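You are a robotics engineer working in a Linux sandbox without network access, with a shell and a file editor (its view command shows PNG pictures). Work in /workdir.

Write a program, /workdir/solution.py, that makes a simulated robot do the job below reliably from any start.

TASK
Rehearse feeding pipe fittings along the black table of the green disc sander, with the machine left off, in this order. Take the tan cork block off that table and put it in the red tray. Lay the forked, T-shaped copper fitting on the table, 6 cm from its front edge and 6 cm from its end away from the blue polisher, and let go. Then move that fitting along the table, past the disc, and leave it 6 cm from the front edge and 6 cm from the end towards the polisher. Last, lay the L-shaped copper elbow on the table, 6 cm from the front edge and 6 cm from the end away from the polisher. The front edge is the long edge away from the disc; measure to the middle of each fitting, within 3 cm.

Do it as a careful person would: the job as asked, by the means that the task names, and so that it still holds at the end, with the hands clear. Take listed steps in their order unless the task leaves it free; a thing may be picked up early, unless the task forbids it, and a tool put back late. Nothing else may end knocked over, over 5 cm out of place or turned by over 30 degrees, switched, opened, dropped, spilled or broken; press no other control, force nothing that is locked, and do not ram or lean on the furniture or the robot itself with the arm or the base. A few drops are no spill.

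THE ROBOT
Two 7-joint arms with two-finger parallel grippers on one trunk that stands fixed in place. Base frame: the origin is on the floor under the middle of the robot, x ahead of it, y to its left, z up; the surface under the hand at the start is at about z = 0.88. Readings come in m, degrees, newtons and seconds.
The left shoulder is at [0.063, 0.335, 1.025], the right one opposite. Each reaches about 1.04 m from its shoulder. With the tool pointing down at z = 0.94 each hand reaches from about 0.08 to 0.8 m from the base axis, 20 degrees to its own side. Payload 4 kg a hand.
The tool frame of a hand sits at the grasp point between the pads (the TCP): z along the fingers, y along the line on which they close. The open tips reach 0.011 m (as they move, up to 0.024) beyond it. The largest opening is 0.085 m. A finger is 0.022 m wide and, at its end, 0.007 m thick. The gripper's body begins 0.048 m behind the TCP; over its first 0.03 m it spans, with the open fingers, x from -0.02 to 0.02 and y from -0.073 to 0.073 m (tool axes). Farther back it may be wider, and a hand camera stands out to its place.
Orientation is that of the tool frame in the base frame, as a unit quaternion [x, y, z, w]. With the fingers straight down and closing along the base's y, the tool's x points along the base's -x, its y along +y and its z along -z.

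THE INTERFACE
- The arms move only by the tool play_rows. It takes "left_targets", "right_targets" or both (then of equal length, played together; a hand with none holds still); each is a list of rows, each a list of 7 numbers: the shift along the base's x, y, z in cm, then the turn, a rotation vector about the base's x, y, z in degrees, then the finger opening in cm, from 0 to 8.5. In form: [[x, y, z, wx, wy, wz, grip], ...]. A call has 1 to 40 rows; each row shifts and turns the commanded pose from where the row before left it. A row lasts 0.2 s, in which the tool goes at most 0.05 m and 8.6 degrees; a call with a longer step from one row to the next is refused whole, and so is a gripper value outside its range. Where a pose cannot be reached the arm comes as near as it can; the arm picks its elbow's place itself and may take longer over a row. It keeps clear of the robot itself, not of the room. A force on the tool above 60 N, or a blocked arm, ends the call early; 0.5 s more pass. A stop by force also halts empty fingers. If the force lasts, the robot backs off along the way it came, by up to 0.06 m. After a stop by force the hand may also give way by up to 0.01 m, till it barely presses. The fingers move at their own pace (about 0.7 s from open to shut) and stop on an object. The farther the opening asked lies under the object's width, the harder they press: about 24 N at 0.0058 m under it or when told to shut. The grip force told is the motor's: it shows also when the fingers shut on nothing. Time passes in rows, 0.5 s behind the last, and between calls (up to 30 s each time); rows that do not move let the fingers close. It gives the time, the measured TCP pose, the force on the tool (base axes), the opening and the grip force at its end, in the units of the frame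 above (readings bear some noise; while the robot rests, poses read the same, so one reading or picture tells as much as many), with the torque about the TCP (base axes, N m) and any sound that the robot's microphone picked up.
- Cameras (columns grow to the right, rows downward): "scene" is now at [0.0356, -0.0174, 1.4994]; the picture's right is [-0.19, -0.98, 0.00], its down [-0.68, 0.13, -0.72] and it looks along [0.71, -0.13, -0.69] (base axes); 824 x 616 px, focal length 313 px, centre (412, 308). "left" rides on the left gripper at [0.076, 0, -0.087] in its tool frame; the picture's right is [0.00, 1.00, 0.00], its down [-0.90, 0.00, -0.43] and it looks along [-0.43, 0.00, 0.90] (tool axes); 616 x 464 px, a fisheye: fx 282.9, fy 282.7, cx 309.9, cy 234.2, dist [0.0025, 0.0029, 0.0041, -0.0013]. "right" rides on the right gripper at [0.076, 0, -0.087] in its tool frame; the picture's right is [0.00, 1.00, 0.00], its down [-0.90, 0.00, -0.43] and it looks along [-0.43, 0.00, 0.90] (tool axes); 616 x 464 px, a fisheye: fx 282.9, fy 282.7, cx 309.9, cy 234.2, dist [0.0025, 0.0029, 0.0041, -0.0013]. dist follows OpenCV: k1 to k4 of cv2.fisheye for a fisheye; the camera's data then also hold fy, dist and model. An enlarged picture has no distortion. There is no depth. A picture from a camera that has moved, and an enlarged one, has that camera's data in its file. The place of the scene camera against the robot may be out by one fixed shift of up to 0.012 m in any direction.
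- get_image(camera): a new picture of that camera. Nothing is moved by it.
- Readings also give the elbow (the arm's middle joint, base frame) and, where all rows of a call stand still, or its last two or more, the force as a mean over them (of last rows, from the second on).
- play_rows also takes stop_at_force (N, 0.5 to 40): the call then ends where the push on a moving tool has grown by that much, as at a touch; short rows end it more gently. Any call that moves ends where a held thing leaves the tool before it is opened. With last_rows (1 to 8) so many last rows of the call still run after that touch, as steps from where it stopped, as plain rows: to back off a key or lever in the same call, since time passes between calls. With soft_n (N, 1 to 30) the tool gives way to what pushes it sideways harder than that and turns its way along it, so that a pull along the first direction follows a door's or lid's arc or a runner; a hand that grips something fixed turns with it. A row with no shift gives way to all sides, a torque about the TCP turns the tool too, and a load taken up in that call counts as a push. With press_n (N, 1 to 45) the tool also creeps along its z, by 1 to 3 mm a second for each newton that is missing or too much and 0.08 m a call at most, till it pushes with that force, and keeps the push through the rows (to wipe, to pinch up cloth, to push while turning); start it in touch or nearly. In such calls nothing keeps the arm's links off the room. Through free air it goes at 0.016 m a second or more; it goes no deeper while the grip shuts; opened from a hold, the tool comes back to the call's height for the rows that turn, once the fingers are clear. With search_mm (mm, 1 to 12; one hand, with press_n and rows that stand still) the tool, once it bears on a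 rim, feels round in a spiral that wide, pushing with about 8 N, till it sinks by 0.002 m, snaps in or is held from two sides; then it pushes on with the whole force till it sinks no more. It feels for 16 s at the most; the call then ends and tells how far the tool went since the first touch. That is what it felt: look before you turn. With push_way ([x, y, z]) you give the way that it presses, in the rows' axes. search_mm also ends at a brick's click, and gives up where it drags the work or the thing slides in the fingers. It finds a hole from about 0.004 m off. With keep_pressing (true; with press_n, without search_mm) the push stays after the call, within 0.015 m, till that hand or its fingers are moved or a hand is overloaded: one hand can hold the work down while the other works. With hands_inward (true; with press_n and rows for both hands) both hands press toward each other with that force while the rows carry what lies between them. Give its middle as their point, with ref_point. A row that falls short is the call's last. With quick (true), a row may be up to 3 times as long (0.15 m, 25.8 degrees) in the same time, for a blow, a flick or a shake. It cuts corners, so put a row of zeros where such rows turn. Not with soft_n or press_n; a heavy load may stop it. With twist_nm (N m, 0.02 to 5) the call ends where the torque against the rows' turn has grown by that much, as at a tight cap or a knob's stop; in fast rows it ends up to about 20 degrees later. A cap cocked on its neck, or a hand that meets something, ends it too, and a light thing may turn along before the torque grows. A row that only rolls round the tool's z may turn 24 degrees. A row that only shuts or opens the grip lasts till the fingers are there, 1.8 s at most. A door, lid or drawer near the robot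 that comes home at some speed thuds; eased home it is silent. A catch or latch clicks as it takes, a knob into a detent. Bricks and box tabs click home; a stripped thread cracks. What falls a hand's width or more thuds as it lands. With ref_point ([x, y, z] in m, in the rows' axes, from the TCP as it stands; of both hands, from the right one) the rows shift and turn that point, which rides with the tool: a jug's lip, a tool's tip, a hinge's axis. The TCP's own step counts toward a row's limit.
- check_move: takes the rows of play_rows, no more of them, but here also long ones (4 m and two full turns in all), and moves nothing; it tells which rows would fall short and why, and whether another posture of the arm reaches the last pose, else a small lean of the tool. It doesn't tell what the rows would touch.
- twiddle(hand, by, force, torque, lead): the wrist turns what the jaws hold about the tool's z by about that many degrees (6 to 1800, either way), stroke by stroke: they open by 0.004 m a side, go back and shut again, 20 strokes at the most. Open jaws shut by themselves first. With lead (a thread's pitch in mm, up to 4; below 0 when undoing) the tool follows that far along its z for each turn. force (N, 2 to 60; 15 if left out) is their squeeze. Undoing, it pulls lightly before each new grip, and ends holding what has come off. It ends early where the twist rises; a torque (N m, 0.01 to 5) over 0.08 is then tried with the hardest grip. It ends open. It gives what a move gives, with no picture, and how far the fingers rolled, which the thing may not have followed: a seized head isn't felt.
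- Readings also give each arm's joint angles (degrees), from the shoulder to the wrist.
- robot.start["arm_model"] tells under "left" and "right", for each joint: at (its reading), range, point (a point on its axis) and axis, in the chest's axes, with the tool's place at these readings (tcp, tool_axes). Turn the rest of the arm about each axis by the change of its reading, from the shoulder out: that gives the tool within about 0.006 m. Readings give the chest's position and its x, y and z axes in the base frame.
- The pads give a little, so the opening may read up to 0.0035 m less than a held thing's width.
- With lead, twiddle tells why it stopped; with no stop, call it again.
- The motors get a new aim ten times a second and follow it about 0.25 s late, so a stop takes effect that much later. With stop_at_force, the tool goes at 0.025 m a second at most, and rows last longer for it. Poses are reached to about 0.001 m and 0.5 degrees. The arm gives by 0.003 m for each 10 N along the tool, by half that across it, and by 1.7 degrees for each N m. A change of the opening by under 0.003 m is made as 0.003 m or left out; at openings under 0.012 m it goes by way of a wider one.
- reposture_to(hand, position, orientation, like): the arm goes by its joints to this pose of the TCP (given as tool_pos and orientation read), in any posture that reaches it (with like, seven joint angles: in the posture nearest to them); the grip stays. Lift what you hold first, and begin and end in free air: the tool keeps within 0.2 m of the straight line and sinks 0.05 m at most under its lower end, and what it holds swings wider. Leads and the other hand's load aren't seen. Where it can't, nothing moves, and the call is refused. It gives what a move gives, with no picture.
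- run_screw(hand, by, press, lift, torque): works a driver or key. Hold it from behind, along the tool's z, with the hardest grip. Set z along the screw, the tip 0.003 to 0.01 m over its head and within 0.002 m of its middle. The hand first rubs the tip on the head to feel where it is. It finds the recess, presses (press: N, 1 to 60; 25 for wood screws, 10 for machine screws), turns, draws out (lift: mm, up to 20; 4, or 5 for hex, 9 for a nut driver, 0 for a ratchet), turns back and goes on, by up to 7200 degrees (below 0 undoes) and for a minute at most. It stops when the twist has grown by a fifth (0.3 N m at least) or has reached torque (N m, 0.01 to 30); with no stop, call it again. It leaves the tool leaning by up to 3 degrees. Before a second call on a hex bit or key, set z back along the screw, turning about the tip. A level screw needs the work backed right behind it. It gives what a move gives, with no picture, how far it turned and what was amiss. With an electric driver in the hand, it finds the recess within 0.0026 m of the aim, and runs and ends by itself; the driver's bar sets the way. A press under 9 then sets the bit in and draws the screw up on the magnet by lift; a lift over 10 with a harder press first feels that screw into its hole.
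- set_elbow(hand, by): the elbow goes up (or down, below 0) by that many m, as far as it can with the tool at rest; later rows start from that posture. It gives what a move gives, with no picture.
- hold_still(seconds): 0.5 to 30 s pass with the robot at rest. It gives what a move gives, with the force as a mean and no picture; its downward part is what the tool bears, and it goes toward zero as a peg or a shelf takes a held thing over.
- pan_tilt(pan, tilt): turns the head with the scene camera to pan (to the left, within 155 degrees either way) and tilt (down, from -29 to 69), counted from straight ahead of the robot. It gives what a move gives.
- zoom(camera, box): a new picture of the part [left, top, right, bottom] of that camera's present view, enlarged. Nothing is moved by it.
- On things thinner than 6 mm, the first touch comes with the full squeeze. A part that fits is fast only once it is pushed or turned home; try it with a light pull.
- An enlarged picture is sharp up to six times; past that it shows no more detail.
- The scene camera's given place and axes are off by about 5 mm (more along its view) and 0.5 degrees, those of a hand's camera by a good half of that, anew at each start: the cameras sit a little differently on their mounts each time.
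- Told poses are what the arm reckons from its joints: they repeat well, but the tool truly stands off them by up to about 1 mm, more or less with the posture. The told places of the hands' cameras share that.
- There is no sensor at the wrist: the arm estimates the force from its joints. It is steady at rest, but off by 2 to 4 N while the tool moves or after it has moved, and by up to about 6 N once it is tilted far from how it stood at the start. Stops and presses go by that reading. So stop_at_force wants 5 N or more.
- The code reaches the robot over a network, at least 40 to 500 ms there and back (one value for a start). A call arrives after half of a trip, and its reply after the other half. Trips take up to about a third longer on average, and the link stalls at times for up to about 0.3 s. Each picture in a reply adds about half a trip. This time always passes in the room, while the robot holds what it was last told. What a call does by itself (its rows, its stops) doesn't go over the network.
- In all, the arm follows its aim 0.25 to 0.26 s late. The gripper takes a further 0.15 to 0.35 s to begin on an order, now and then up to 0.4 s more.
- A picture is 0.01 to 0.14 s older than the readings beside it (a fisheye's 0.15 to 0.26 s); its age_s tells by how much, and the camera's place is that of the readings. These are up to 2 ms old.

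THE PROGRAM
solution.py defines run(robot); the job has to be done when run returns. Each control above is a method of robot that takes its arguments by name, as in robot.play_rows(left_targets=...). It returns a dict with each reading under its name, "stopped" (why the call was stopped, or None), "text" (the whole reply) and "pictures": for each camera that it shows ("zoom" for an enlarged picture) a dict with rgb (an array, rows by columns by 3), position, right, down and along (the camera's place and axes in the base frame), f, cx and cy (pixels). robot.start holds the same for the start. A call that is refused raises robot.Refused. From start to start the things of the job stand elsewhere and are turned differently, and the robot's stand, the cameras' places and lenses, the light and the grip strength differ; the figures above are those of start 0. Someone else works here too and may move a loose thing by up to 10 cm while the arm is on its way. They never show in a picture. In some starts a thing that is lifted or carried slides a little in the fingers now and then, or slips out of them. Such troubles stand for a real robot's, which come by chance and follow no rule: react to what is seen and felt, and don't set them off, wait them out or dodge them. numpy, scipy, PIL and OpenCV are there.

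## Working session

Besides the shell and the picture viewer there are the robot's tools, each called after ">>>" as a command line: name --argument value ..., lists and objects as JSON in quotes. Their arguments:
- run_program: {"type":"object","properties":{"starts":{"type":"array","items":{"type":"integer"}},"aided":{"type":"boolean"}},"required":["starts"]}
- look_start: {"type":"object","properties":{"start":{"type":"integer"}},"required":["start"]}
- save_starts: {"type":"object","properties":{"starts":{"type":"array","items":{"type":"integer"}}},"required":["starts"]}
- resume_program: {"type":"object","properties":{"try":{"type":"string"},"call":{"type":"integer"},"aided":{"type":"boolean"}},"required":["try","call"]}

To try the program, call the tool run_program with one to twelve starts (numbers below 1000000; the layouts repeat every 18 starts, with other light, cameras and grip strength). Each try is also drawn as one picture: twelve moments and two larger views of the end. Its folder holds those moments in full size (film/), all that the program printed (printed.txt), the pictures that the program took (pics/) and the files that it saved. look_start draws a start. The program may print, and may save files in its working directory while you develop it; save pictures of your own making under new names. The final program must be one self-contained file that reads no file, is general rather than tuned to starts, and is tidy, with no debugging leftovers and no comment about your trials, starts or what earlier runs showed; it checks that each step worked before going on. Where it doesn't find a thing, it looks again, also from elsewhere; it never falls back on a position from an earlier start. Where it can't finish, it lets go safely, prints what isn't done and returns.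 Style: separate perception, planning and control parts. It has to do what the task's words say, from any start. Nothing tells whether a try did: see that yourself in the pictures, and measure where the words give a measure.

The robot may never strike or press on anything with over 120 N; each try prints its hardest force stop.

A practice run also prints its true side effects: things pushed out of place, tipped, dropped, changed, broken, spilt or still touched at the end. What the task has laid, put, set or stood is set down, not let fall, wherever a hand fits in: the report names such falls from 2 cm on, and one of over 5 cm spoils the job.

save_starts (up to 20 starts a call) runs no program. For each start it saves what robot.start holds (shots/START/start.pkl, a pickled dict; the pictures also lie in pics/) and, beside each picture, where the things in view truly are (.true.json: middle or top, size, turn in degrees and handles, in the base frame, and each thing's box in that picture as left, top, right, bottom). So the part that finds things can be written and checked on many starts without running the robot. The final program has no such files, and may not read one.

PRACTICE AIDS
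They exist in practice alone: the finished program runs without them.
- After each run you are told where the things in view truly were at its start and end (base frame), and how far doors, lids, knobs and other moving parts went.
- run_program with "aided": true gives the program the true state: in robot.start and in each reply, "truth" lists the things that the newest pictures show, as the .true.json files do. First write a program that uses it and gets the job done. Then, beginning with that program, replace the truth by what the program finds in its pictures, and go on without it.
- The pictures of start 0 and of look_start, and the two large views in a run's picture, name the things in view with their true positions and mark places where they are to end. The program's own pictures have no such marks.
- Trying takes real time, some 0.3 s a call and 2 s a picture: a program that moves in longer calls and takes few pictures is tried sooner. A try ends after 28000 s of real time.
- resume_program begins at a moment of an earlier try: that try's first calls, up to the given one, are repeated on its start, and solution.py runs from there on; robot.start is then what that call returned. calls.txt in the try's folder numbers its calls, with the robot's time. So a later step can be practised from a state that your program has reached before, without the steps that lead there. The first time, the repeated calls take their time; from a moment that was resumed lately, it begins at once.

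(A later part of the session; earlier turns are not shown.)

```bash
cd /workdir && sed -n 481,900p solution.py
```

```text
    return points[keep, :2]


# ======================================================================================
# Planning
#
# A pose is [x, y, z, spin, lean_x, lean_y]: the TCP, the heading of the side of the hand
# that bears its camera, and the angle by which the fingers point away from straight down,
# as a level vector. The spin isn't wrapped, so that paths respect the last joint's ends.
# ======================================================================================

SHUT = 0.0
WIDE_OPEN = 0.085
PITCHES = np.array([-30, -15, 0, 10, 20, 30, 40, 50, 60]) * DEG
HOVER, NEAR, RAISED = 0.09, 0.04, 0.022       # distances of the hand from where it works
OVER_RIM = 0.065                              # of a thing over the tray's floor, before it is lowered
CLUTTER_HEIGHT = 0.04


def tool_axes(poses):
    """The tool's axes (as columns) at one or many poses."""
    flat = np.reshape(poses, (-1, 6))
    lean = Rotation.from_rotvec(np.c_[flat[:, 5], -flat[:, 4], np.zeros(len(flat))])
    spin = Rotation.from_rotvec(np.outer(flat[:, 3], [0, 0, 1]))
    return ((lean * spin).as_matrix() * [1, -1, -1]).reshape(*np.shape(poses)[:-1], 3, 3)


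def shifted(poses, shift):
    out = np.array(poses, float)
    out[..., :3] += shift
    return out


def backed(poses, distance):
    return shifted(poses, -distance * tool_axes(poses)[..., 2])


def span(start, end):
    """The shift and the turn from one pose to another."""
    change = end - start
    return np.linalg.norm(change[:3]), abs(change[3]) + np.linalg.norm(change[4:])


def effort(start, end):
    shift, turn = span(start, end)
    return np.hypot(shift, 0.15 * turn)


def unit(vectors):
    return vectors / (np.linalg.norm(vectors, axis=-1, keepdims=True) + 1e-12)


class Arm:
    """An arm's reach, reckoned with its elbow up."""

    def __init__(self, side, model, chest):
        joints = np.array(model["point"])
        self.side = side
        self.shoulder = joints[1] + chest
        self.upper = np.linalg.norm(joints[3] - joints[1])
        self.fore = np.linalg.norm(joints[5] - joints[3])
        self.hand = np.linalg.norm(np.array(model["tcp"]) - joints[5])

    def posture(self, poses):
        """The wrist, the forearm's direction, the bends of elbow and wrist and the hand's roll."""
        axes = tool_axes(poses)
        wrist = poses[..., :3] - self.hand * axes[..., 2]
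        way = wrist - self.shoulder
        length = np.linalg.norm(way, axis=-1)
        elbow_bend = np.arccos(np.clip((length ** 2 - self.upper ** 2 - self.fore ** 2)
                                       / (2 * self.upper * self.fore), -1, 1))
        azimuth = np.arctan2(way[..., 1], way[..., 0])
        slope = np.arcsin(way[..., 2] / length) - np.arctan2(self.upper * np.sin(elbow_bend),
                                                             self.fore + self.upper * np.cos(elbow_bend))
        forearm = np.stack([np.cos(slope) * np.cos(azimuth), np.cos(slope) * np.sin(azimuth), np.sin(slope)], -1)
        wrist_bend = np.arccos(np.clip(np.sum(forearm * axes[..., 2], -1), -1, 1))
        hinge = unit(np.cross(forearm, axes[..., 2]))
        roll = np.arctan2(np.sum(axes[..., 0] * hinge, -1), -np.sum(axes[..., 1] * hinge, -1))
        plain_roll = poses[..., 3] - azimuth
        return wrist, forearm, elbow_bend, wrist_bend, plain_roll + wrap(roll - plain_roll)

    def unwound(self, poses):
        """The same poses, with the spins at which the last joint is within its range."""
        out = np.array(poses, float)
        roll = self.posture(out)[4]
        out[..., 3] += wrap(roll) - roll
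        return out

    def strain(self, poses):
        """0 where the joints are at ease, 1 where one is as near its end as it may come."""
        _, _, elbow_bend, wrist_bend, roll = self.posture(poses)
        eased = [(elbow_bend, 45, 20), (elbow_bend, 120, 138), (wrist_bend, 98, 114), (wrist_bend, 35, 18),
                 (np.abs(roll), 125, 162)]
        return np.max([np.maximum((angle / DEG - ease) / (end - ease), 0) for angle, ease, end in eased], axis=0)

    def rest_pose(self):
        azimuth = np.sign(self.shoulder[1]) * 55 * DEG
        return np.array([*(self.shoulder + turned([0.26, 0, 0.17], azimuth)), azimuth, 0, 0])


def finger_balls(opening):
    """Balls (x, y, z, radius in the tool's frame) that stand for the two finger tips."""
    tip, inner = finger_tip(opening), opening / 2
    return np.array([(x, side * (inner + radius), tip - back, radius)
                     for x in (-0.007, 0.007) for side in (1, -1)
                     for back, radius in ((0.004, 0.004), (0.02, 0.005))])


def hand_balls(opening):
    """Balls that stand for the rest of the hand, its cameras and the wrist."""
    tip, inner = finger_tip(opening), opening / 2
    knuckles = [(x, side * y, z, 0.009) for x in (-0.011, 0.011) for side in (1, -1)
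                for y, z in ((inner + 0.022, tip - 0.046), (0.054 + 0.06 * opening, -0.066 - 0.25 * opening))]
    column = [(0, 0, -0.075, 0.032), (0, 0, -0.11, 0.04), (0, 0, -0.15, 0.046), (0, 0, -0.19, 0.047),
              (0, 0, -0.23, 0.052), (0, 0, -0.3, 0.08)]
    cameras = [(0.081, 0, -0.1, 0.024), (-0.036, 0, -0.098, 0.022), (-0.036, 0, -0.125, 0.022),
               *((0.058, y, -0.143, 0.021) for y in (-0.03, 0, 0.03))]
    return np.array(knuckles + column + cameras)


def thing_balls(shape):
    """Balls that stand for a thing, in its own frame."""
    radius = shape.size[2] / 2
    xs, ys = (np.linspace(radius - side / 2, side / 2 - radius, count) for side, count in zip(shape.size, (3, 2)))
    return np.array([(x, y, radius, radius) for x in xs for y in ys])


class Obstacles:
    """The room as boxes, to keep one arm clear of; the thing being handled is left out."""

    def __init__(self, layout, arm, idle_arm, handled=None):
        table, low = layout.table, -TABLE_OVER_BENCH
        polisher, far = layout.polisher_y, -np.sign(layout.polisher_y)
        origin, idle = Place(0, 0, 0, 0), Place(*idle_arm.rest_pose()[:4])
        self.arm = arm
        self.surfaces = [(table, (BENCH_FRONT, 0.6), (-2, 2), (low - 0.2, low)),
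                         (table, *((-side / 2, side / 2) for side in TABLE.size[:2]), (-0.01, 0))]
        self.machines = [(table, (-0.016, 0.36), (-0.13, 0.13), (low, -0.05)),            # base and buttons
                         (table, (0.077, 0.1), (-0.118, 0.118), (-0.1, 0.138)),           # disc
                         (table, (0.095, 0.36), (-0.136, 0.136), (-0.1, 0.157)),          # guard and motor
                         (table, (-0.02, 0.2), (polisher - 0.11, polisher + 0.11), (low, 0.07)),
                         (table, (-0.11, 0.4), (far * 0.36, far * 0.8), (low, low + 0.06)),  # next machine
                         (table, (-0.12, 0.4), (far * 0.43, far * 0.8), (low, 0.4)),
                         (origin, (-0.1, 0.08), (-0.08, 0.08), (0.5, 1.6)),               # the robot's head
                         (idle, (-0.07, 0.11), (-0.08, 0.08), (-0.02, 0.4))]
        self.loose = []
        for shape, place in layout.things.items():
            x, y, height = shape.size[0] / 2, shape.size[1] / 2, (0, shape.size[2])
            if shape is TRAY:
                self.loose += [(place, (-x, x), (s * (y - 0.004), s * y), height) for s in (1, -1)]
                self.loose += [(place, (s * (x - 0.004), s * x), (-y, y), height) for s in (1, -1)]
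            elif shape is not handled:
                self.loose.append((place, (-x, x), (-y, y), height))
        self.clutter = cKDTree(layout.clutter) if len(layout.clutter) else None
        self.clutter_top = layout.bench_height + CLUTTER_HEIGHT

    @staticmethod
    def _box_gaps(boxes, centres):
        gaps = np.full(centres.shape[:-1], np.inf)
        for frame, *spans in boxes:
            spans = np.array(spans)
            beyond = np.abs(frame.to_local(centres) - spans.mean(1)) - np.abs(spans[:, 1] - spans[:, 0]) / 2
            gap = np.linalg.norm(np.maximum(beyond, 0), axis=-1) + np.minimum(beyond.max(-1), 0)
            gaps = np.minimum(gaps, gap)
        return gaps

    def clearances(self, poses, opening, load=None, landing=False):
        """The least gaps to fixed things and to loose things at each pose.

        When landing, the finger tips and the load may touch the bench and the table.
        """
        low = finger_balls(opening) if load is None else np.vstack([finger_balls(opening), load])
        balls = np.vstack([low, hand_balls(opening)])
        centres = np.einsum("...ij,nj->...ni", tool_axes(poses), balls[:, :3]) + poses[..., None, :3]
        wrist, forearm = self.arm.posture(poses)[:2]
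        centres = np.concatenate([centres, (wrist - 0.13 * forearm)[..., None, :]], axis=-2)
        radii = np.append(balls[:, 3], 0.055)
        to_surfaces = self._box_gaps(self.surfaces, centres)
        if landing:
            to_surfaces[..., :len(low)] = np.inf
        to_fixed = np.minimum(to_surfaces, self._box_gaps(self.machines, centres))
        to_loose = self._box_gaps(self.loose, centres)
        if self.clutter is not None:
            above = centres[..., 2] - self.clutter_top
            close = above < 0.08
            aside = self.clutter.query(centres[close][:, :2])[0]
            to_loose[close] = np.minimum(to_loose[close], np.hypot(aside, np.maximum(above[close], 0)))
        return (to_fixed - radii).min(-1), (to_loose - radii).min(-1)


def crowding(gaps, comfortable):
    """0 for a comfortable gap, rising ever faster to 1 for none."""
    lack = np.maximum(1 - gaps / comfortable, 0)
    return (lack ** 2 + lack ** 6) / 2


@dataclass(frozen=True)
class Grasp:
    """A hold taken with one hand, pitched about the line on which the jaws close."""
    side: str
    shape: Shape
    hold: Hold
    heading: float
    pitch: float
    opening: float

    @property
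    def cost(self):
        return self.hold.cost + (self.pitch / (50 * DEG)) ** 2 + (0.4 if self.pitch < 0 else 0)

    def pose(self, place):
        """The hand's pose when the thing lies at that place."""
        sine, cosine, tip = np.sin(self.pitch), np.cos(self.pitch), finger_tip(self.hold.width)
        half_finger = 0.011
        offset = [(half_finger - tip) * sine, 0, self.hold.tip_gap + half_finger * abs(sine) + tip * cosine]
        tcp = place.to_base(turned(offset, self.heading) + [self.hold.x, self.hold.y, 0])
        spin = place.yaw + self.heading
        return np.array([*tcp, spin, *turned([self.pitch, 0], spin)])

    def load(self):
        """The held thing as balls in the tool's frame."""
        pose, balls = self.pose(Place(0, 0, 0, 0)), thing_balls(self.shape)
        return np.c_[(balls[:, :3] - pose[:3]) @ tool_axes(pose), balls[:, 3]]


def grasps_of(shape, side):
    return [Grasp(side, shape, hold, hold.heading + flip, pitch, min(hold.width + 0.022, WIDE_OPEN))
            for hold in shape.holds for flip in (0, np.pi) for pitch in PITCHES]


def station_costs(obstacles, grasp, poses, load=None):
    """How awkward it is to work at each of these poses; infinite where it can't be done."""
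    stages = np.stack([poses, shifted(poses, [0, 0, RAISED]), backed(poses, NEAR), backed(poses, HOVER)], 1)
    strain = obstacles.arm.strain(stages).max(1)
    to_fixed, to_loose = (gaps.min(1) for gaps in obstacles.clearances(stages, grasp.opening, load, landing=True))
    costs = 2 * strain ** 2 + 16 * crowding(to_fixed, 0.028) + 10 * crowding(to_loose, 0.02)
    return np.where((strain < 1) & (to_fixed > 0.004), costs, np.inf)


def plan_transfer(obstacles, hand_poses, shape, source, goals, shunned=()):
    """The best grasp for taking a thing from its source to one of the goals, and that goal."""
    starts = []
    for side, room in obstacles.items():
        for grasp in grasps_of(shape, side):
            pose = room.arm.unwound(grasp.pose(source))
            failures = sum(2.0 * (failed == grasp) + 1.5 * (failed.hold == grasp.hold) for failed in shunned)
            cost = grasp.cost + failures + station_costs(room, grasp, pose[None])[0]
            starts.append((cost + 0.8 * effort(hand_poses[side], backed(pose, HOVER)), grasp, pose))
    best_cost, best = np.inf, None
    for cost, grasp, pose in sorted(starts, key=lambda start: start[0]):
        if cost >= best_cost:
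            break
        room = obstacles[grasp.side]
        ends = room.arm.unwound([grasp.pose(goal) for goal in goals])
        costs = cost + station_costs(room, grasp, ends, grasp.load()) + 0.25 * np.abs(ends[:, 3] - pose[3])
        if costs.min() < best_cost:
            best_cost, best = costs.min(), (grasp, goals[costs.argmin()])
    return best


def plan_routes(obstacles, layout, start, end, opening, load=None):
    """Clear paths (lists of poses) from start to end, the better ones first."""
    ends_gaps = obstacles.clearances(np.array([start, end]), opening, load)
    least_fixed, least_loose = (min(0.012, gaps.min() - 0.003) for gaps in ends_gaps)
    most_strain = max(1.0, obstacles.arm.strain(np.array([start, end])).max() + 0.05)

    def leg_cost(first, last):
        poses = np.linspace(first, last, 2 + int(effort(first, last) / 0.012))
        strain = obstacles.arm.strain(poses)
        to_fixed, to_loose = obstacles.clearances(poses, opening, load)
        if strain.max() > most_strain or to_fixed.min() < least_fixed or to_loose.min() < least_loose:
            return np.inf
        rate = 1 + strain ** 2 + 24 * crowding(to_fixed, 0.045) + 24 * crowding(to_loose, 0.03)
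        if load is not None:
            rate += 2 * ramp(layout.table.to_local(poses[:, :3])[:, 0], BENCH_FRONT + 0.12, BENCH_FRONT)
        return effort(first, last) * rate.mean()

    def ways_out(pose):
        heights = {pose[2], pose[2] + 0.045, *(max(pose[2], layout.table.z + rise) for rise in (0.06, 0.11))}
        vias = [shifted(pose, turned([-back, 0, height - pose[2]], layout.table.yaw))
                for height in sorted(heights) for back in (-0.05, 0, 0.05, 0.11, 0.17)]
        return [(cost, via) for via in vias if (cost := leg_cost(pose, via)) < np.inf]

    pairs = [(out + into, first, last) for out, first in ways_out(start) for into, last in ways_out(end)]
    routes = []
    for cost, first, last in sorted(pairs, key=lambda pair: pair[0] + effort(pair[1], pair[2])):
        if len(routes) >= 4 and cost + effort(first, last) > routes[0][0]:
            break
        cost += leg_cost(first, last)
        if cost < np.inf:
            routes.append((cost, [first, last, end]))
            routes.sort(key=lambda route: route[0])
    return [route for _, route in routes[:4]]


def table_view_pose(table, along=0.0):
    """A pose in front of the table from which the hand's camera sees all of it."""
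    return np.array([*table.to_base([-0.115, along, 0.13]), table.yaw, *turned([36 * DEG, 0], table.yaw)])


def search_poses(table):
    """Poses from which a hand's camera sees the table, and the bench beside and under it."""
    lean = turned([35 * DEG, 0], table.yaw)
    return [table_view_pose(table)] + [np.array([*table.to_base([-0.24, along, -0.06]), table.yaw, *lean])
                                       for along in (0.0, 0.25, -0.25, -0.5)]


# ======================================================================================
# Control
# ======================================================================================

FAST, CARRY, SLOW, GENTLE, CREEP = 0.04, 0.03, 0.012, 0.005, 0.002      # the longest shift in a row
LONGEST_TURN = 7.5 * DEG
TOUCH, SNAG = 7.0, 25.0                     # newtons
REST_JOINTS = [-50, -4, 0, 84, 0, 101, 0]   # degrees: elbow up, last joint in the middle of its range


def rows_between(start, end, opening, step, count=None):
    """Rows of play_rows from one pose to another; the faster ones ease in and out."""
    shift, turn = span(start, end)
    count = count or int(np.ceil(max(shift / step, turn / LONGEST_TURN * FAST / max(step, CARRY), 1)))
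    paces = np.ones(count) if step <= GENTLE else np.minimum(np.convolve(np.ones(count), np.ones(3) / 3), 1)
    poses = start + np.outer(np.append(0, np.cumsum(paces)) / paces.sum(), end - start)
    turns = Rotation.from_matrix(tool_axes(poses))
    return np.c_[100 * np.diff(poses[:, :3], axis=0), (turns[1:] * turns[:-1].inv()).as_rotvec(degrees=True),
                 np.full(len(paces), 100 * opening)].tolist()


class Hands:
    """Moves the two hands and keeps their newest readings."""

    def __init__(self, robot):
        self.robot = robot
        self.reading = robot.start
        chest = np.array(robot.start["chest position"])
        self.arms = {side: Arm(side, robot.start["arm_model"][side], chest) for side in SIDES}
        self.opening = dict.fromkeys(SIDES, WIDE_OPEN)      # as last ordered
        self.held_width = dict.fromkeys(SIDES)              # None for an empty hand

    def axes(self, side):
        return Rotation.from_quat(self.reading[f"{side}_orientation"]).as_matrix()

    def width(self, side):
        return self.reading[f"{side}_width"]

    def is_wound_up(self, side):
        """Whether the shoulder's joints have crept far from their rest posture."""
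        return abs(self.reading[f"{side}_joint angles"][0] - REST_JOINTS[0]) > 60

    def holds(self, side):
        return self.held_width[side] is not None

    def pose(self, side):
        axes = self.axes(side)
        lean = unit(axes[:2, 2]) * np.arccos(np.clip(-axes[2, 2], -1, 1))
        pose = np.array([*self.reading[f"{side}_tool_pos"], 0, *lean])
        heading = tool_axes(pose).T @ axes[:, 0]
        pose[3] = np.arctan2(-heading[1], heading[0])
        return self.arms[side].unwound(pose)

    def _play(self, side, rows, **options):
        """Play rows, in as many calls as they need; tells whether they were stopped."""
        for first in range(0, len(rows), 40):
            self.reading = self.robot.play_rows(**{f"{side}_targets": rows[first:first + 40]}, **options)
            stopped = self.reading["stopped"] or ""
            if self.holds(side) and (self.width(side) < self.held_width[side] / 2 or "left the tool" in stopped):
                self.held_width[side] = None
                raise Slipped("the thing slipped out of the fingers")
            if stopped:
                return True
        return False

    def _check_arrival(self, side, target):
        if self.reading["stopped"]:
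            raise Trouble(f"the {side} hand was stopped: {self.reading['stopped']}")
        shift, turn = span(self.pose(side), target)
        if shift > 0.012 or turn > 6 * DEG:
            raise Trouble(f"the {side} hand fell short of its aim")

    def move(self, side, target, step):
        self._play(side, rows_between(self.pose(side), target, self.opening[side], step))
        self._check_arrival(side, target)

    def draw_back(self, side):
        """Swing an arm by its joints from whatever posture it starts in to its rest pose."""
        rest = self.arms[side].rest_pose()
        self.reading = self.robot.reposture_to(hand=side, position=rest[:3].tolist(), like=REST_JOINTS,
                                               orientation=Rotation.from_matrix(tool_axes(rest)).as_quat().tolist())
        self._check_arrival(side, rest)

    def feel(self, side, target, step, force=TOUCH):
        """Move slowly towards a pose; tells whether a touch ended the move."""
        return self._play(side, rows_between(self.pose(side), target, self.opening[side], step), stop_at_force=force)

    def can_follow(self, side, route):
        poses = [self.pose(side), *route]
        rows = [row for first, last in zip(poses, poses[1:])
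                for row in rows_between(first, last, self.opening[side], CREEP, count=12)]
        return "every row is in reach" in self.robot.check_move(**{f"{side}_targets": rows})["text"]

    def follow(self, side, route, step):
        for pose in route:
            if effort(self.pose(side), pose) > 0.003:
                self.move(side, pose, step)

    def set_opening(self, side, opening):
        self.held_width[side] = None
        if opening != self.opening[side]:
            self.opening[side] = opening
            self._play(side, [[0, 0, 0, 0, 0, 0, 100 * opening]])

    def pinch(self, side, width):
        """Shut the fingers; tells whether they hold something of about that width."""
        self.set_opening(side, SHUT)
        if -0.007 < self.width(side) - width < 0.004:
            self.held_width[side] = self.width(side)
        return self.holds(side)


class Eyes:
```

```bash
cd /workdir && sed -n 901,1298p solution.py
```

```text
    """Takes the pictures and turns them into views that are balanced and put right."""

    def __init__(self, robot, hands):
        self.robot, self.hands = robot, hands
        self.gain = {}
        self.head_shift = np.zeros(3)

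    def balance(self, camera, picture, points):
        self.gain[camera] = colour_gain(View(picture), points)

    def head_picture(self):
        return self.robot.get_image(camera="scene")["pictures"]["scene"]

    def head_view(self, picture):
        return View(picture, self.head_shift, self.gain["scene"])

    def head_close_up(self, points):
        """An enlarged view of the part of the head camera's picture that shows these points."""
        picture = self.head_picture()
        pixels = View(picture).project(points)
        size = picture["rgb"].shape[1::-1]
        box = np.clip([pixels.min(0), pixels.max(0)], 0, size).astype(int).ravel().tolist()
        return self.head_view(self.robot.zoom(camera="scene", box=box)["pictures"]["zoom"])

    def hand_view(self, side, load=None):
        """A view from a hand's camera, without the parts that the fingers and their load cover."""
        view = View(self.robot.get_image(camera=side)["pictures"][side], gain=self.gain[side])
        tcp, axes = self.hands.pose(side)[:3], self.hands.axes(side)
        view.hide_fingers(tcp, axes, self.hands.width(side))
        if load is not None:
            view.hide(np.vstack([load[:, :3] + load[:, 3:] * corner for corner in product((-1, 1), repeat=3)])
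                      @ axes.T + tcp)
        return view


# ======================================================================================
# The job
# ======================================================================================

HEAD_AIMS = ((-3, 50), (15, 45), (-20, 55))      # pan and tilt in degrees
STEPS = ("put the cork block in the red tray",
         "lay the tee on the table at the end away from the polisher",
         "move the tee along the table to the end towards the polisher",
         "lay the elbow on the table at the end away from the polisher")
TOLERANCE = 0.014                                # how far a fitting may be seen off its spot
MOST_SHRINKAGE = 0.05                            # of the block in a hand's picture, as it is lifted
MOST_REGRIPS = 3
MOST_ROUNDS = 32


def turns_of(place):
    return [replace(place, yaw=place.yaw + turn) for turn in np.arange(0, 360, 15) * DEG]


class Job:
    def __init__(self, robot):
        self.robot = robot
        self.hands = Hands(robot)
        self.eyes = Eyes(robot, self.hands)
        self.layout = None
        self.grasp = None          # the one that was last reached for
        self.shunned = []          # grasps that have failed
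        self.regrips = 0           # how often the block has been set back for a deeper grip
        self.tee_fed = False       # it has been moved along the table from one spot to the other
        self.fallen = None         # a thing that has slipped out: wherever it lies, it is set down anew
        self.surveyed = False      # nothing has been touched since the last survey

    # ---- moving about

    def obstacles(self, side, handled=None):
        arms = self.hands.arms
        return Obstacles(self.layout, arms[side], arms[other(side)], handled)

    def pose_for(self, grasp, place):
        return self.hands.arms[grasp.side].unwound(grasp.pose(place))

    def travel(self, side, target):
        """Go to a pose by a clear route."""
        hands = self.hands
        if effort(hands.pose(side), target) < 0.004:
            return
        handled, load, step = (self.grasp.shape, self.grasp.load(), CARRY) if hands.holds(side) else (None, None, FAST)
        for route in plan_routes(self.obstacles(side, handled), self.layout,
                                 hands.pose(side), target, hands.width(side), load):
            if hands.can_follow(side, route):
                return hands.follow(side, route, step)
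        raise Trouble(f"there is no clear route for the {side} hand")

    def park(self, side):
        self.travel(side, self.hands.arms[side].rest_pose())
        if self.hands.is_wound_up(side):
            self.hands.draw_back(side)

    # ---- looking

    def view_from(self, pose):
        """Take the nearer hand to a pose; gives what its camera sees from there."""
        side = min(SIDES, key=lambda s: np.linalg.norm(self.hands.arms[s].shoulder - pose[:3]))
        self.park(other(side))
        self.hands.set_opening(side, WIDE_OPEN)
        self.travel(side, self.hands.arms[side].unwound(pose))
        return self.eyes.hand_view(side)

    def find_layout(self):
        """Find the machines with the head's camera, then measure the table with a hand's."""
        for pan, tilt in HEAD_AIMS:
            self.robot.pan_tilt(pan=pan, tilt=tilt)
            picture = self.eyes.head_picture()
            self.eyes.balance("scene", picture, level_grid(0.45, 0, BENCH_HEIGHT, (0.08, 0.4), 0.01))
            machines = find_machines(self.eyes.head_view(picture))
            if machines:
                break
        else:
            raise Trouble("the sander and the polisher weren't found")
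        rough, polisher_y = machines
        bare_bench = rough.to_base(level_grid(-0.17, 0, -TABLE_OVER_BENCH, (0.07, 0.3), 0.01))
        for camera, first in {**self.robot.start["pictures"], "scene": picture}.items():
            self.eyes.balance(camera, first, bare_bench)
        self.layout = Layout(rough, polisher_y, {}, np.zeros((0, 2)))
        for along in (0.0, 0.06, -0.06):
            table, score = measure_table(self.view_from(table_view_pose(rough, along)), rough)
            if score > TABLE_SURE:
                self.layout.table = table
                self.eyes.head_shift = table.point - rough.point
                return
        raise Trouble("the sander's table wasn't found from near by")

    def survey(self):
        """With both hands at rest, find the loose things with the head's camera."""
        for side in SIDES:
            self.park(side)
        layout = self.layout
        corners = layout.table.to_base(list(product((BENCH_FRONT, 0.1), (-0.65, 0.45), (-TABLE_OVER_BENCH, 0))))
        view = self.eyes.head_close_up(corners)
        layout.things = {}
        for shape in (TRAY, BLOCK, TEE, ELBOW):
            if place := find_anywhere(view, layout, shape):
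                layout.things[shape] = place
        layout.clutter = find_clutter(view, layout)
        self.surveyed = True

    def place_of(self, shape):
        """Where a thing lies; if that isn't known, the hands' cameras search for it."""
        for pose in search_poses(self.layout.table):
            if shape not in self.layout.things and (place := find_anywhere(self.view_from(pose), self.layout, shape)):
                self.layout.things[shape] = place
        if shape not in self.layout.things:
            raise Lost(f"the {shape.name} can't be found")
        return self.layout.things[shape]

    def look_at(self, side, shape):
        """Find a thing near where it is thought to lie, with a hand's camera."""
        old = self.layout.things[shape]
        view = self.eyes.hand_view(side, self.grasp.load() if self.hands.holds(side) else None)
        place, score = find_thing(view, self.layout, TRAY_CORNER if shape is TRAY else shape, old, (0.13, 0.13))
        if score < SURE:
            raise Trouble(f"the {shape.name} isn't seen where it was")
        self.layout.things[shape] = replace(place, yaw=old.yaw + wrap(place.yaw - old.yaw, shape.period))
        return self.layout.things[shape]

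    # ---- handling

    def reach_for(self, shape, goals_for):
        """Bring an open hand close over a thing, following it if it is moved; gives the goal that suits the grasp."""
        hands = self.hands
        for _ in range(5):
            place = self.place_of(shape)
            plan = plan_transfer({side: self.obstacles(side, shape) for side in SIDES},
                                 {side: hands.pose(side) for side in SIDES},
                                 shape, place, goals_for(place), self.shunned)
            if plan is None:
                raise Trouble(f"no grasp suits the {shape.name}")
            grasp, goal = plan
            self.grasp, side = grasp, grasp.side
            self.park(other(side))
            hands.set_opening(side, grasp.opening)
            self.travel(side, backed(self.pose_for(grasp, place), HOVER))
            seen = self.look_at(side, shape)
            if seen.distance(place) > 0.015 or abs(seen.yaw - place.yaw) > 10 * DEG:
                continue
            hands.move(side, backed(self.pose_for(grasp, seen), NEAR), SLOW)
            again = self.look_at(side, shape)
            if again.distance(seen) < 0.008 and abs(again.yaw - seen.yaw) < 10 * DEG:
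                return goal
            hands.move(side, backed(hands.pose(side), HOVER - NEAR), SLOW)
        raise Trouble(f"the {shape.name} doesn't stay in its place")

    def take_hold(self):
        """From close over the thing, go down round it and pinch it."""
        grasp, hands = self.grasp, self.hands
        side, pose = grasp.side, self.pose_for(grasp, self.layout.things[grasp.shape])
        self.surveyed = False
        hands.move(side, backed(pose, NEAR - 0.005), SLOW)
        if hands.feel(side, pose, GENTLE):
            if hands.pose(side)[2] > pose[2] + 0.006:
                raise Trouble(f"the fingers met something on their way to the {grasp.shape.name}")
            hands.move(side, shifted(hands.pose(side), [0, 0, 0.004]), CREEP)
        if not hands.pinch(side, grasp.hold.width):
            raise Trouble(f"the fingers didn't get the {grasp.shape.name}")

    def lift(self):
        """Raise the held thing; on the table it also draws away from the disc."""
        side, table = self.grasp.side, self.layout.table
        pose = self.hands.pose(side)
        away = -0.006 if pose[2] > table.z else 0.0
        self.hands.move(side, shifted(pose, turned([away, 0, RAISED], table.yaw)), SLOW)

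    def lift_block(self):
        """Lift the block, but set it back if it is seen to slide down in the fingers; tells whether it is held."""
        side, source = self.grasp.side, self.layout.things[BLOCK]
        before = self.eyes.hand_view(side)
        self.lift()
        if shrinkage(before, self.eyes.hand_view(side), BLOCK, source) > MOST_SHRINKAGE and self.regrips < MOST_REGRIPS:
            print("The block has slid in the fingers and is set back.")
            self.regrips += 1
            self.lower(source)
            self.let_go(source)
        return self.hands.holds(side)

    def lower(self, goal):
        """From over the goal, lower the held thing till it is borne; tells how far over the goal that is."""
        side, pose = self.grasp.side, self.pose_for(self.grasp, goal)
        if not (self.hands.feel(side, shifted(pose, [0, 0, 0.01]), GENTLE)
                or self.hands.feel(side, shifted(pose, [0, 0, -0.015]), CREEP)):
            raise Trouble(f"nothing bears the {self.grasp.shape.name} where it is to lie")
        return self.hands.pose(side)[2] - pose[2]

    def let_go(self, place):
        """Open the fingers, draw the hand back and see where the thing has come to lie."""
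        grasp, hands = self.grasp, self.hands
        hands.set_opening(grasp.side, grasp.opening)
        self.layout.things[grasp.shape], self.fallen = place, None
        hands.move(grasp.side, backed(hands.pose(grasp.side), HOVER), SLOW)
        self.look_at(grasp.side, grasp.shape)

    def stow_block(self):
        """Put the block in the middle of the tray, unless a look finds it in there already."""
        def middle_of(tray, yaw):
            return Place(tray.x, tray.y, self.layout.bench_height + TRAY_FLOOR, yaw)

        tray = self.place_of(TRAY)
        self.place_of(BLOCK)
        if self.block_is_stowed():
            return
        goal = self.reach_for(BLOCK, lambda place: turns_of(middle_of(tray, tray.yaw)))
        self.take_hold()
        if not self.lift_block():
            return
        side = self.grasp.side
        for _ in range(4):
            self.travel(side, shifted(self.pose_for(self.grasp, goal), [0, 0, OVER_RIM]))
            aimed, goal = goal, middle_of(self.look_at(side, TRAY), goal.yaw)
            if goal.distance(aimed) > 0.02:
                continue
            self.hands.move(side, shifted(self.pose_for(self.grasp, goal), [0, 0, OVER_RIM - 0.01]), SLOW)
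            if self.lower(goal) < TRAY.size[2] - 0.012:
                return self.let_go(goal)
            self.lift()
        raise Trouble("the block doesn't go into the tray")

    def lay(self, shape, spot):
        """Lay a fitting on a spot of the table, unless a close look finds it there already."""
        goal = self.reach_for(shape, lambda place: turns_of(spot))
        if self.lies_at(shape, spot):
            return
        self.take_hold()
        self.lift()
        self.travel(self.grasp.side, shifted(self.pose_for(self.grasp, goal), [0, 0, RAISED]))
        self.lower(goal)
        self.let_go(goal)

    def feed_tee(self, infeed, outfeed):
        """Pinch the tee and slide it from one spot to the other, bearing lightly on the table."""
        self.reach_for(TEE, lambda place: [replace(outfeed, yaw=place.yaw)])
        if not self.lies_at(TEE, infeed):
            return
        hands, side, place = self.hands, self.grasp.side, self.layout.things[TEE]
        self.take_hold()
        hands.move(side, shifted(hands.pose(side), [0, 0, -0.0015]), CREEP)
        if hands.feel(side, shifted(hands.pose(side), outfeed.point - place.point), GENTLE, SNAG):
            raise Trouble("the tee met something on its way along the table")
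        self.tee_fed = True
        self.let_go(replace(outfeed, yaw=place.yaw))

    # ---- getting out of trouble

    def note(self, trouble):
        """Remember the thing that has slipped out, or else the grasp that has failed."""
        print("Trouble:", trouble)
        self.fallen = None
        if isinstance(trouble, Slipped):
            self.fallen = self.grasp.shape
        elif self.grasp is not None:
            self.shunned.append(self.grasp)

    def put_back(self):
        """Set the held thing down where it was taken from, or else on what is right under it."""
        grasp, hands = self.grasp, self.hands
        source = self.layout.things[grasp.shape]
        try:
            self.lift()
            self.travel(grasp.side, shifted(self.pose_for(grasp, source), [0, 0, RAISED]))
            self.lower(source)
        except Trouble:
            if hands.holds(grasp.side):
                pose = hands.pose(grasp.side)
                hands.feel(grasp.side, shifted(pose, [0, 0, self.layout.bench_height - pose[2]]), GENTLE)

    def free_hands(self):
        """Let go safely and draw the working hand back from its work."""
        if self.grasp is None:
            return
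        side, hands = self.grasp.side, self.hands
        if hands.holds(side):
            self.put_back()
        hands.set_opening(side, self.grasp.opening)
        pose = hands.pose(side)
        if self.obstacles(side).clearances(pose, self.grasp.opening)[0] < 0.02:
            hands.move(side, backed(pose, NEAR), SLOW)
        self.grasp = None

    # ---- the order of the work

    def lies_at(self, shape, spot):
        place = self.layout.things.get(shape)
        return place is not None and place.distance(spot) < TOLERANCE and shape is not self.fallen

    def block_is_stowed(self):
        return self.layout.in_tray(BLOCK) and BLOCK is not self.fallen

    def steps_done(self):
        layout = self.layout
        if layout is None:
            return [False] * len(STEPS)
        infeed, outfeed = layout.spot(towards_polisher=False), layout.spot(towards_polisher=True)
        return [self.block_is_stowed(),
                self.tee_fed or self.lies_at(TEE, infeed),
                self.tee_fed and self.lies_at(TEE, outfeed),
                self.lies_at(ELBOW, infeed)]

    def do_step(self, number):
        infeed, outfeed = self.layout.spot(towards_polisher=False), self.layout.spot(towards_polisher=True)
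        print("Now:", STEPS[number])
        if number == 0:
            self.stow_block()
        elif number == 1:
            self.lay(TEE, infeed)
        elif number == 2 and not self.tee_fed:
            self.feed_tee(infeed, outfeed)
        elif number == 2:
            self.lay(TEE, outfeed)
        else:
            self.lay(ELBOW, infeed)

    def work(self):
        """Do the first step that isn't done, over and over, till a last survey shows them all done."""
        for side in SIDES:
            self.hands.draw_back(side)
        self.find_layout()
        in_doubt = True
        for _ in range(MOST_ROUNDS):
            done = self.steps_done()
            try:
                if in_doubt or (all(done) and not self.surveyed):
                    self.free_hands()
                    self.survey()
                    in_doubt = False
                elif all(done):
                    return
                else:
                    self.do_step(done.index(False))
            except Lost:
                raise
            except (Trouble, self.robot.Refused) as trouble:
                self.note(trouble)
                in_doubt = True
        raise Trouble("too many tries went wrong")

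    def wind_up(self):
        """Leave the hands empty and clear, and tell what isn't done."""
        if self.layout is not None:
            try:
                self.free_hands()
                for side in SIDES:
                    self.park(side)
            except (Trouble, self.robot.Refused) as trouble:
                print("The hands can't be parked:", trouble)
        for step, is_done in zip(STEPS, self.steps_done()):
            print("Done:" if is_done else "Not done:", step)


def run(robot):
    job = Job(robot)
    try:
        job.work()
    except (Trouble, robot.Refused) as trouble:
        print("Giving up:", trouble)
    job.wind_up()
```

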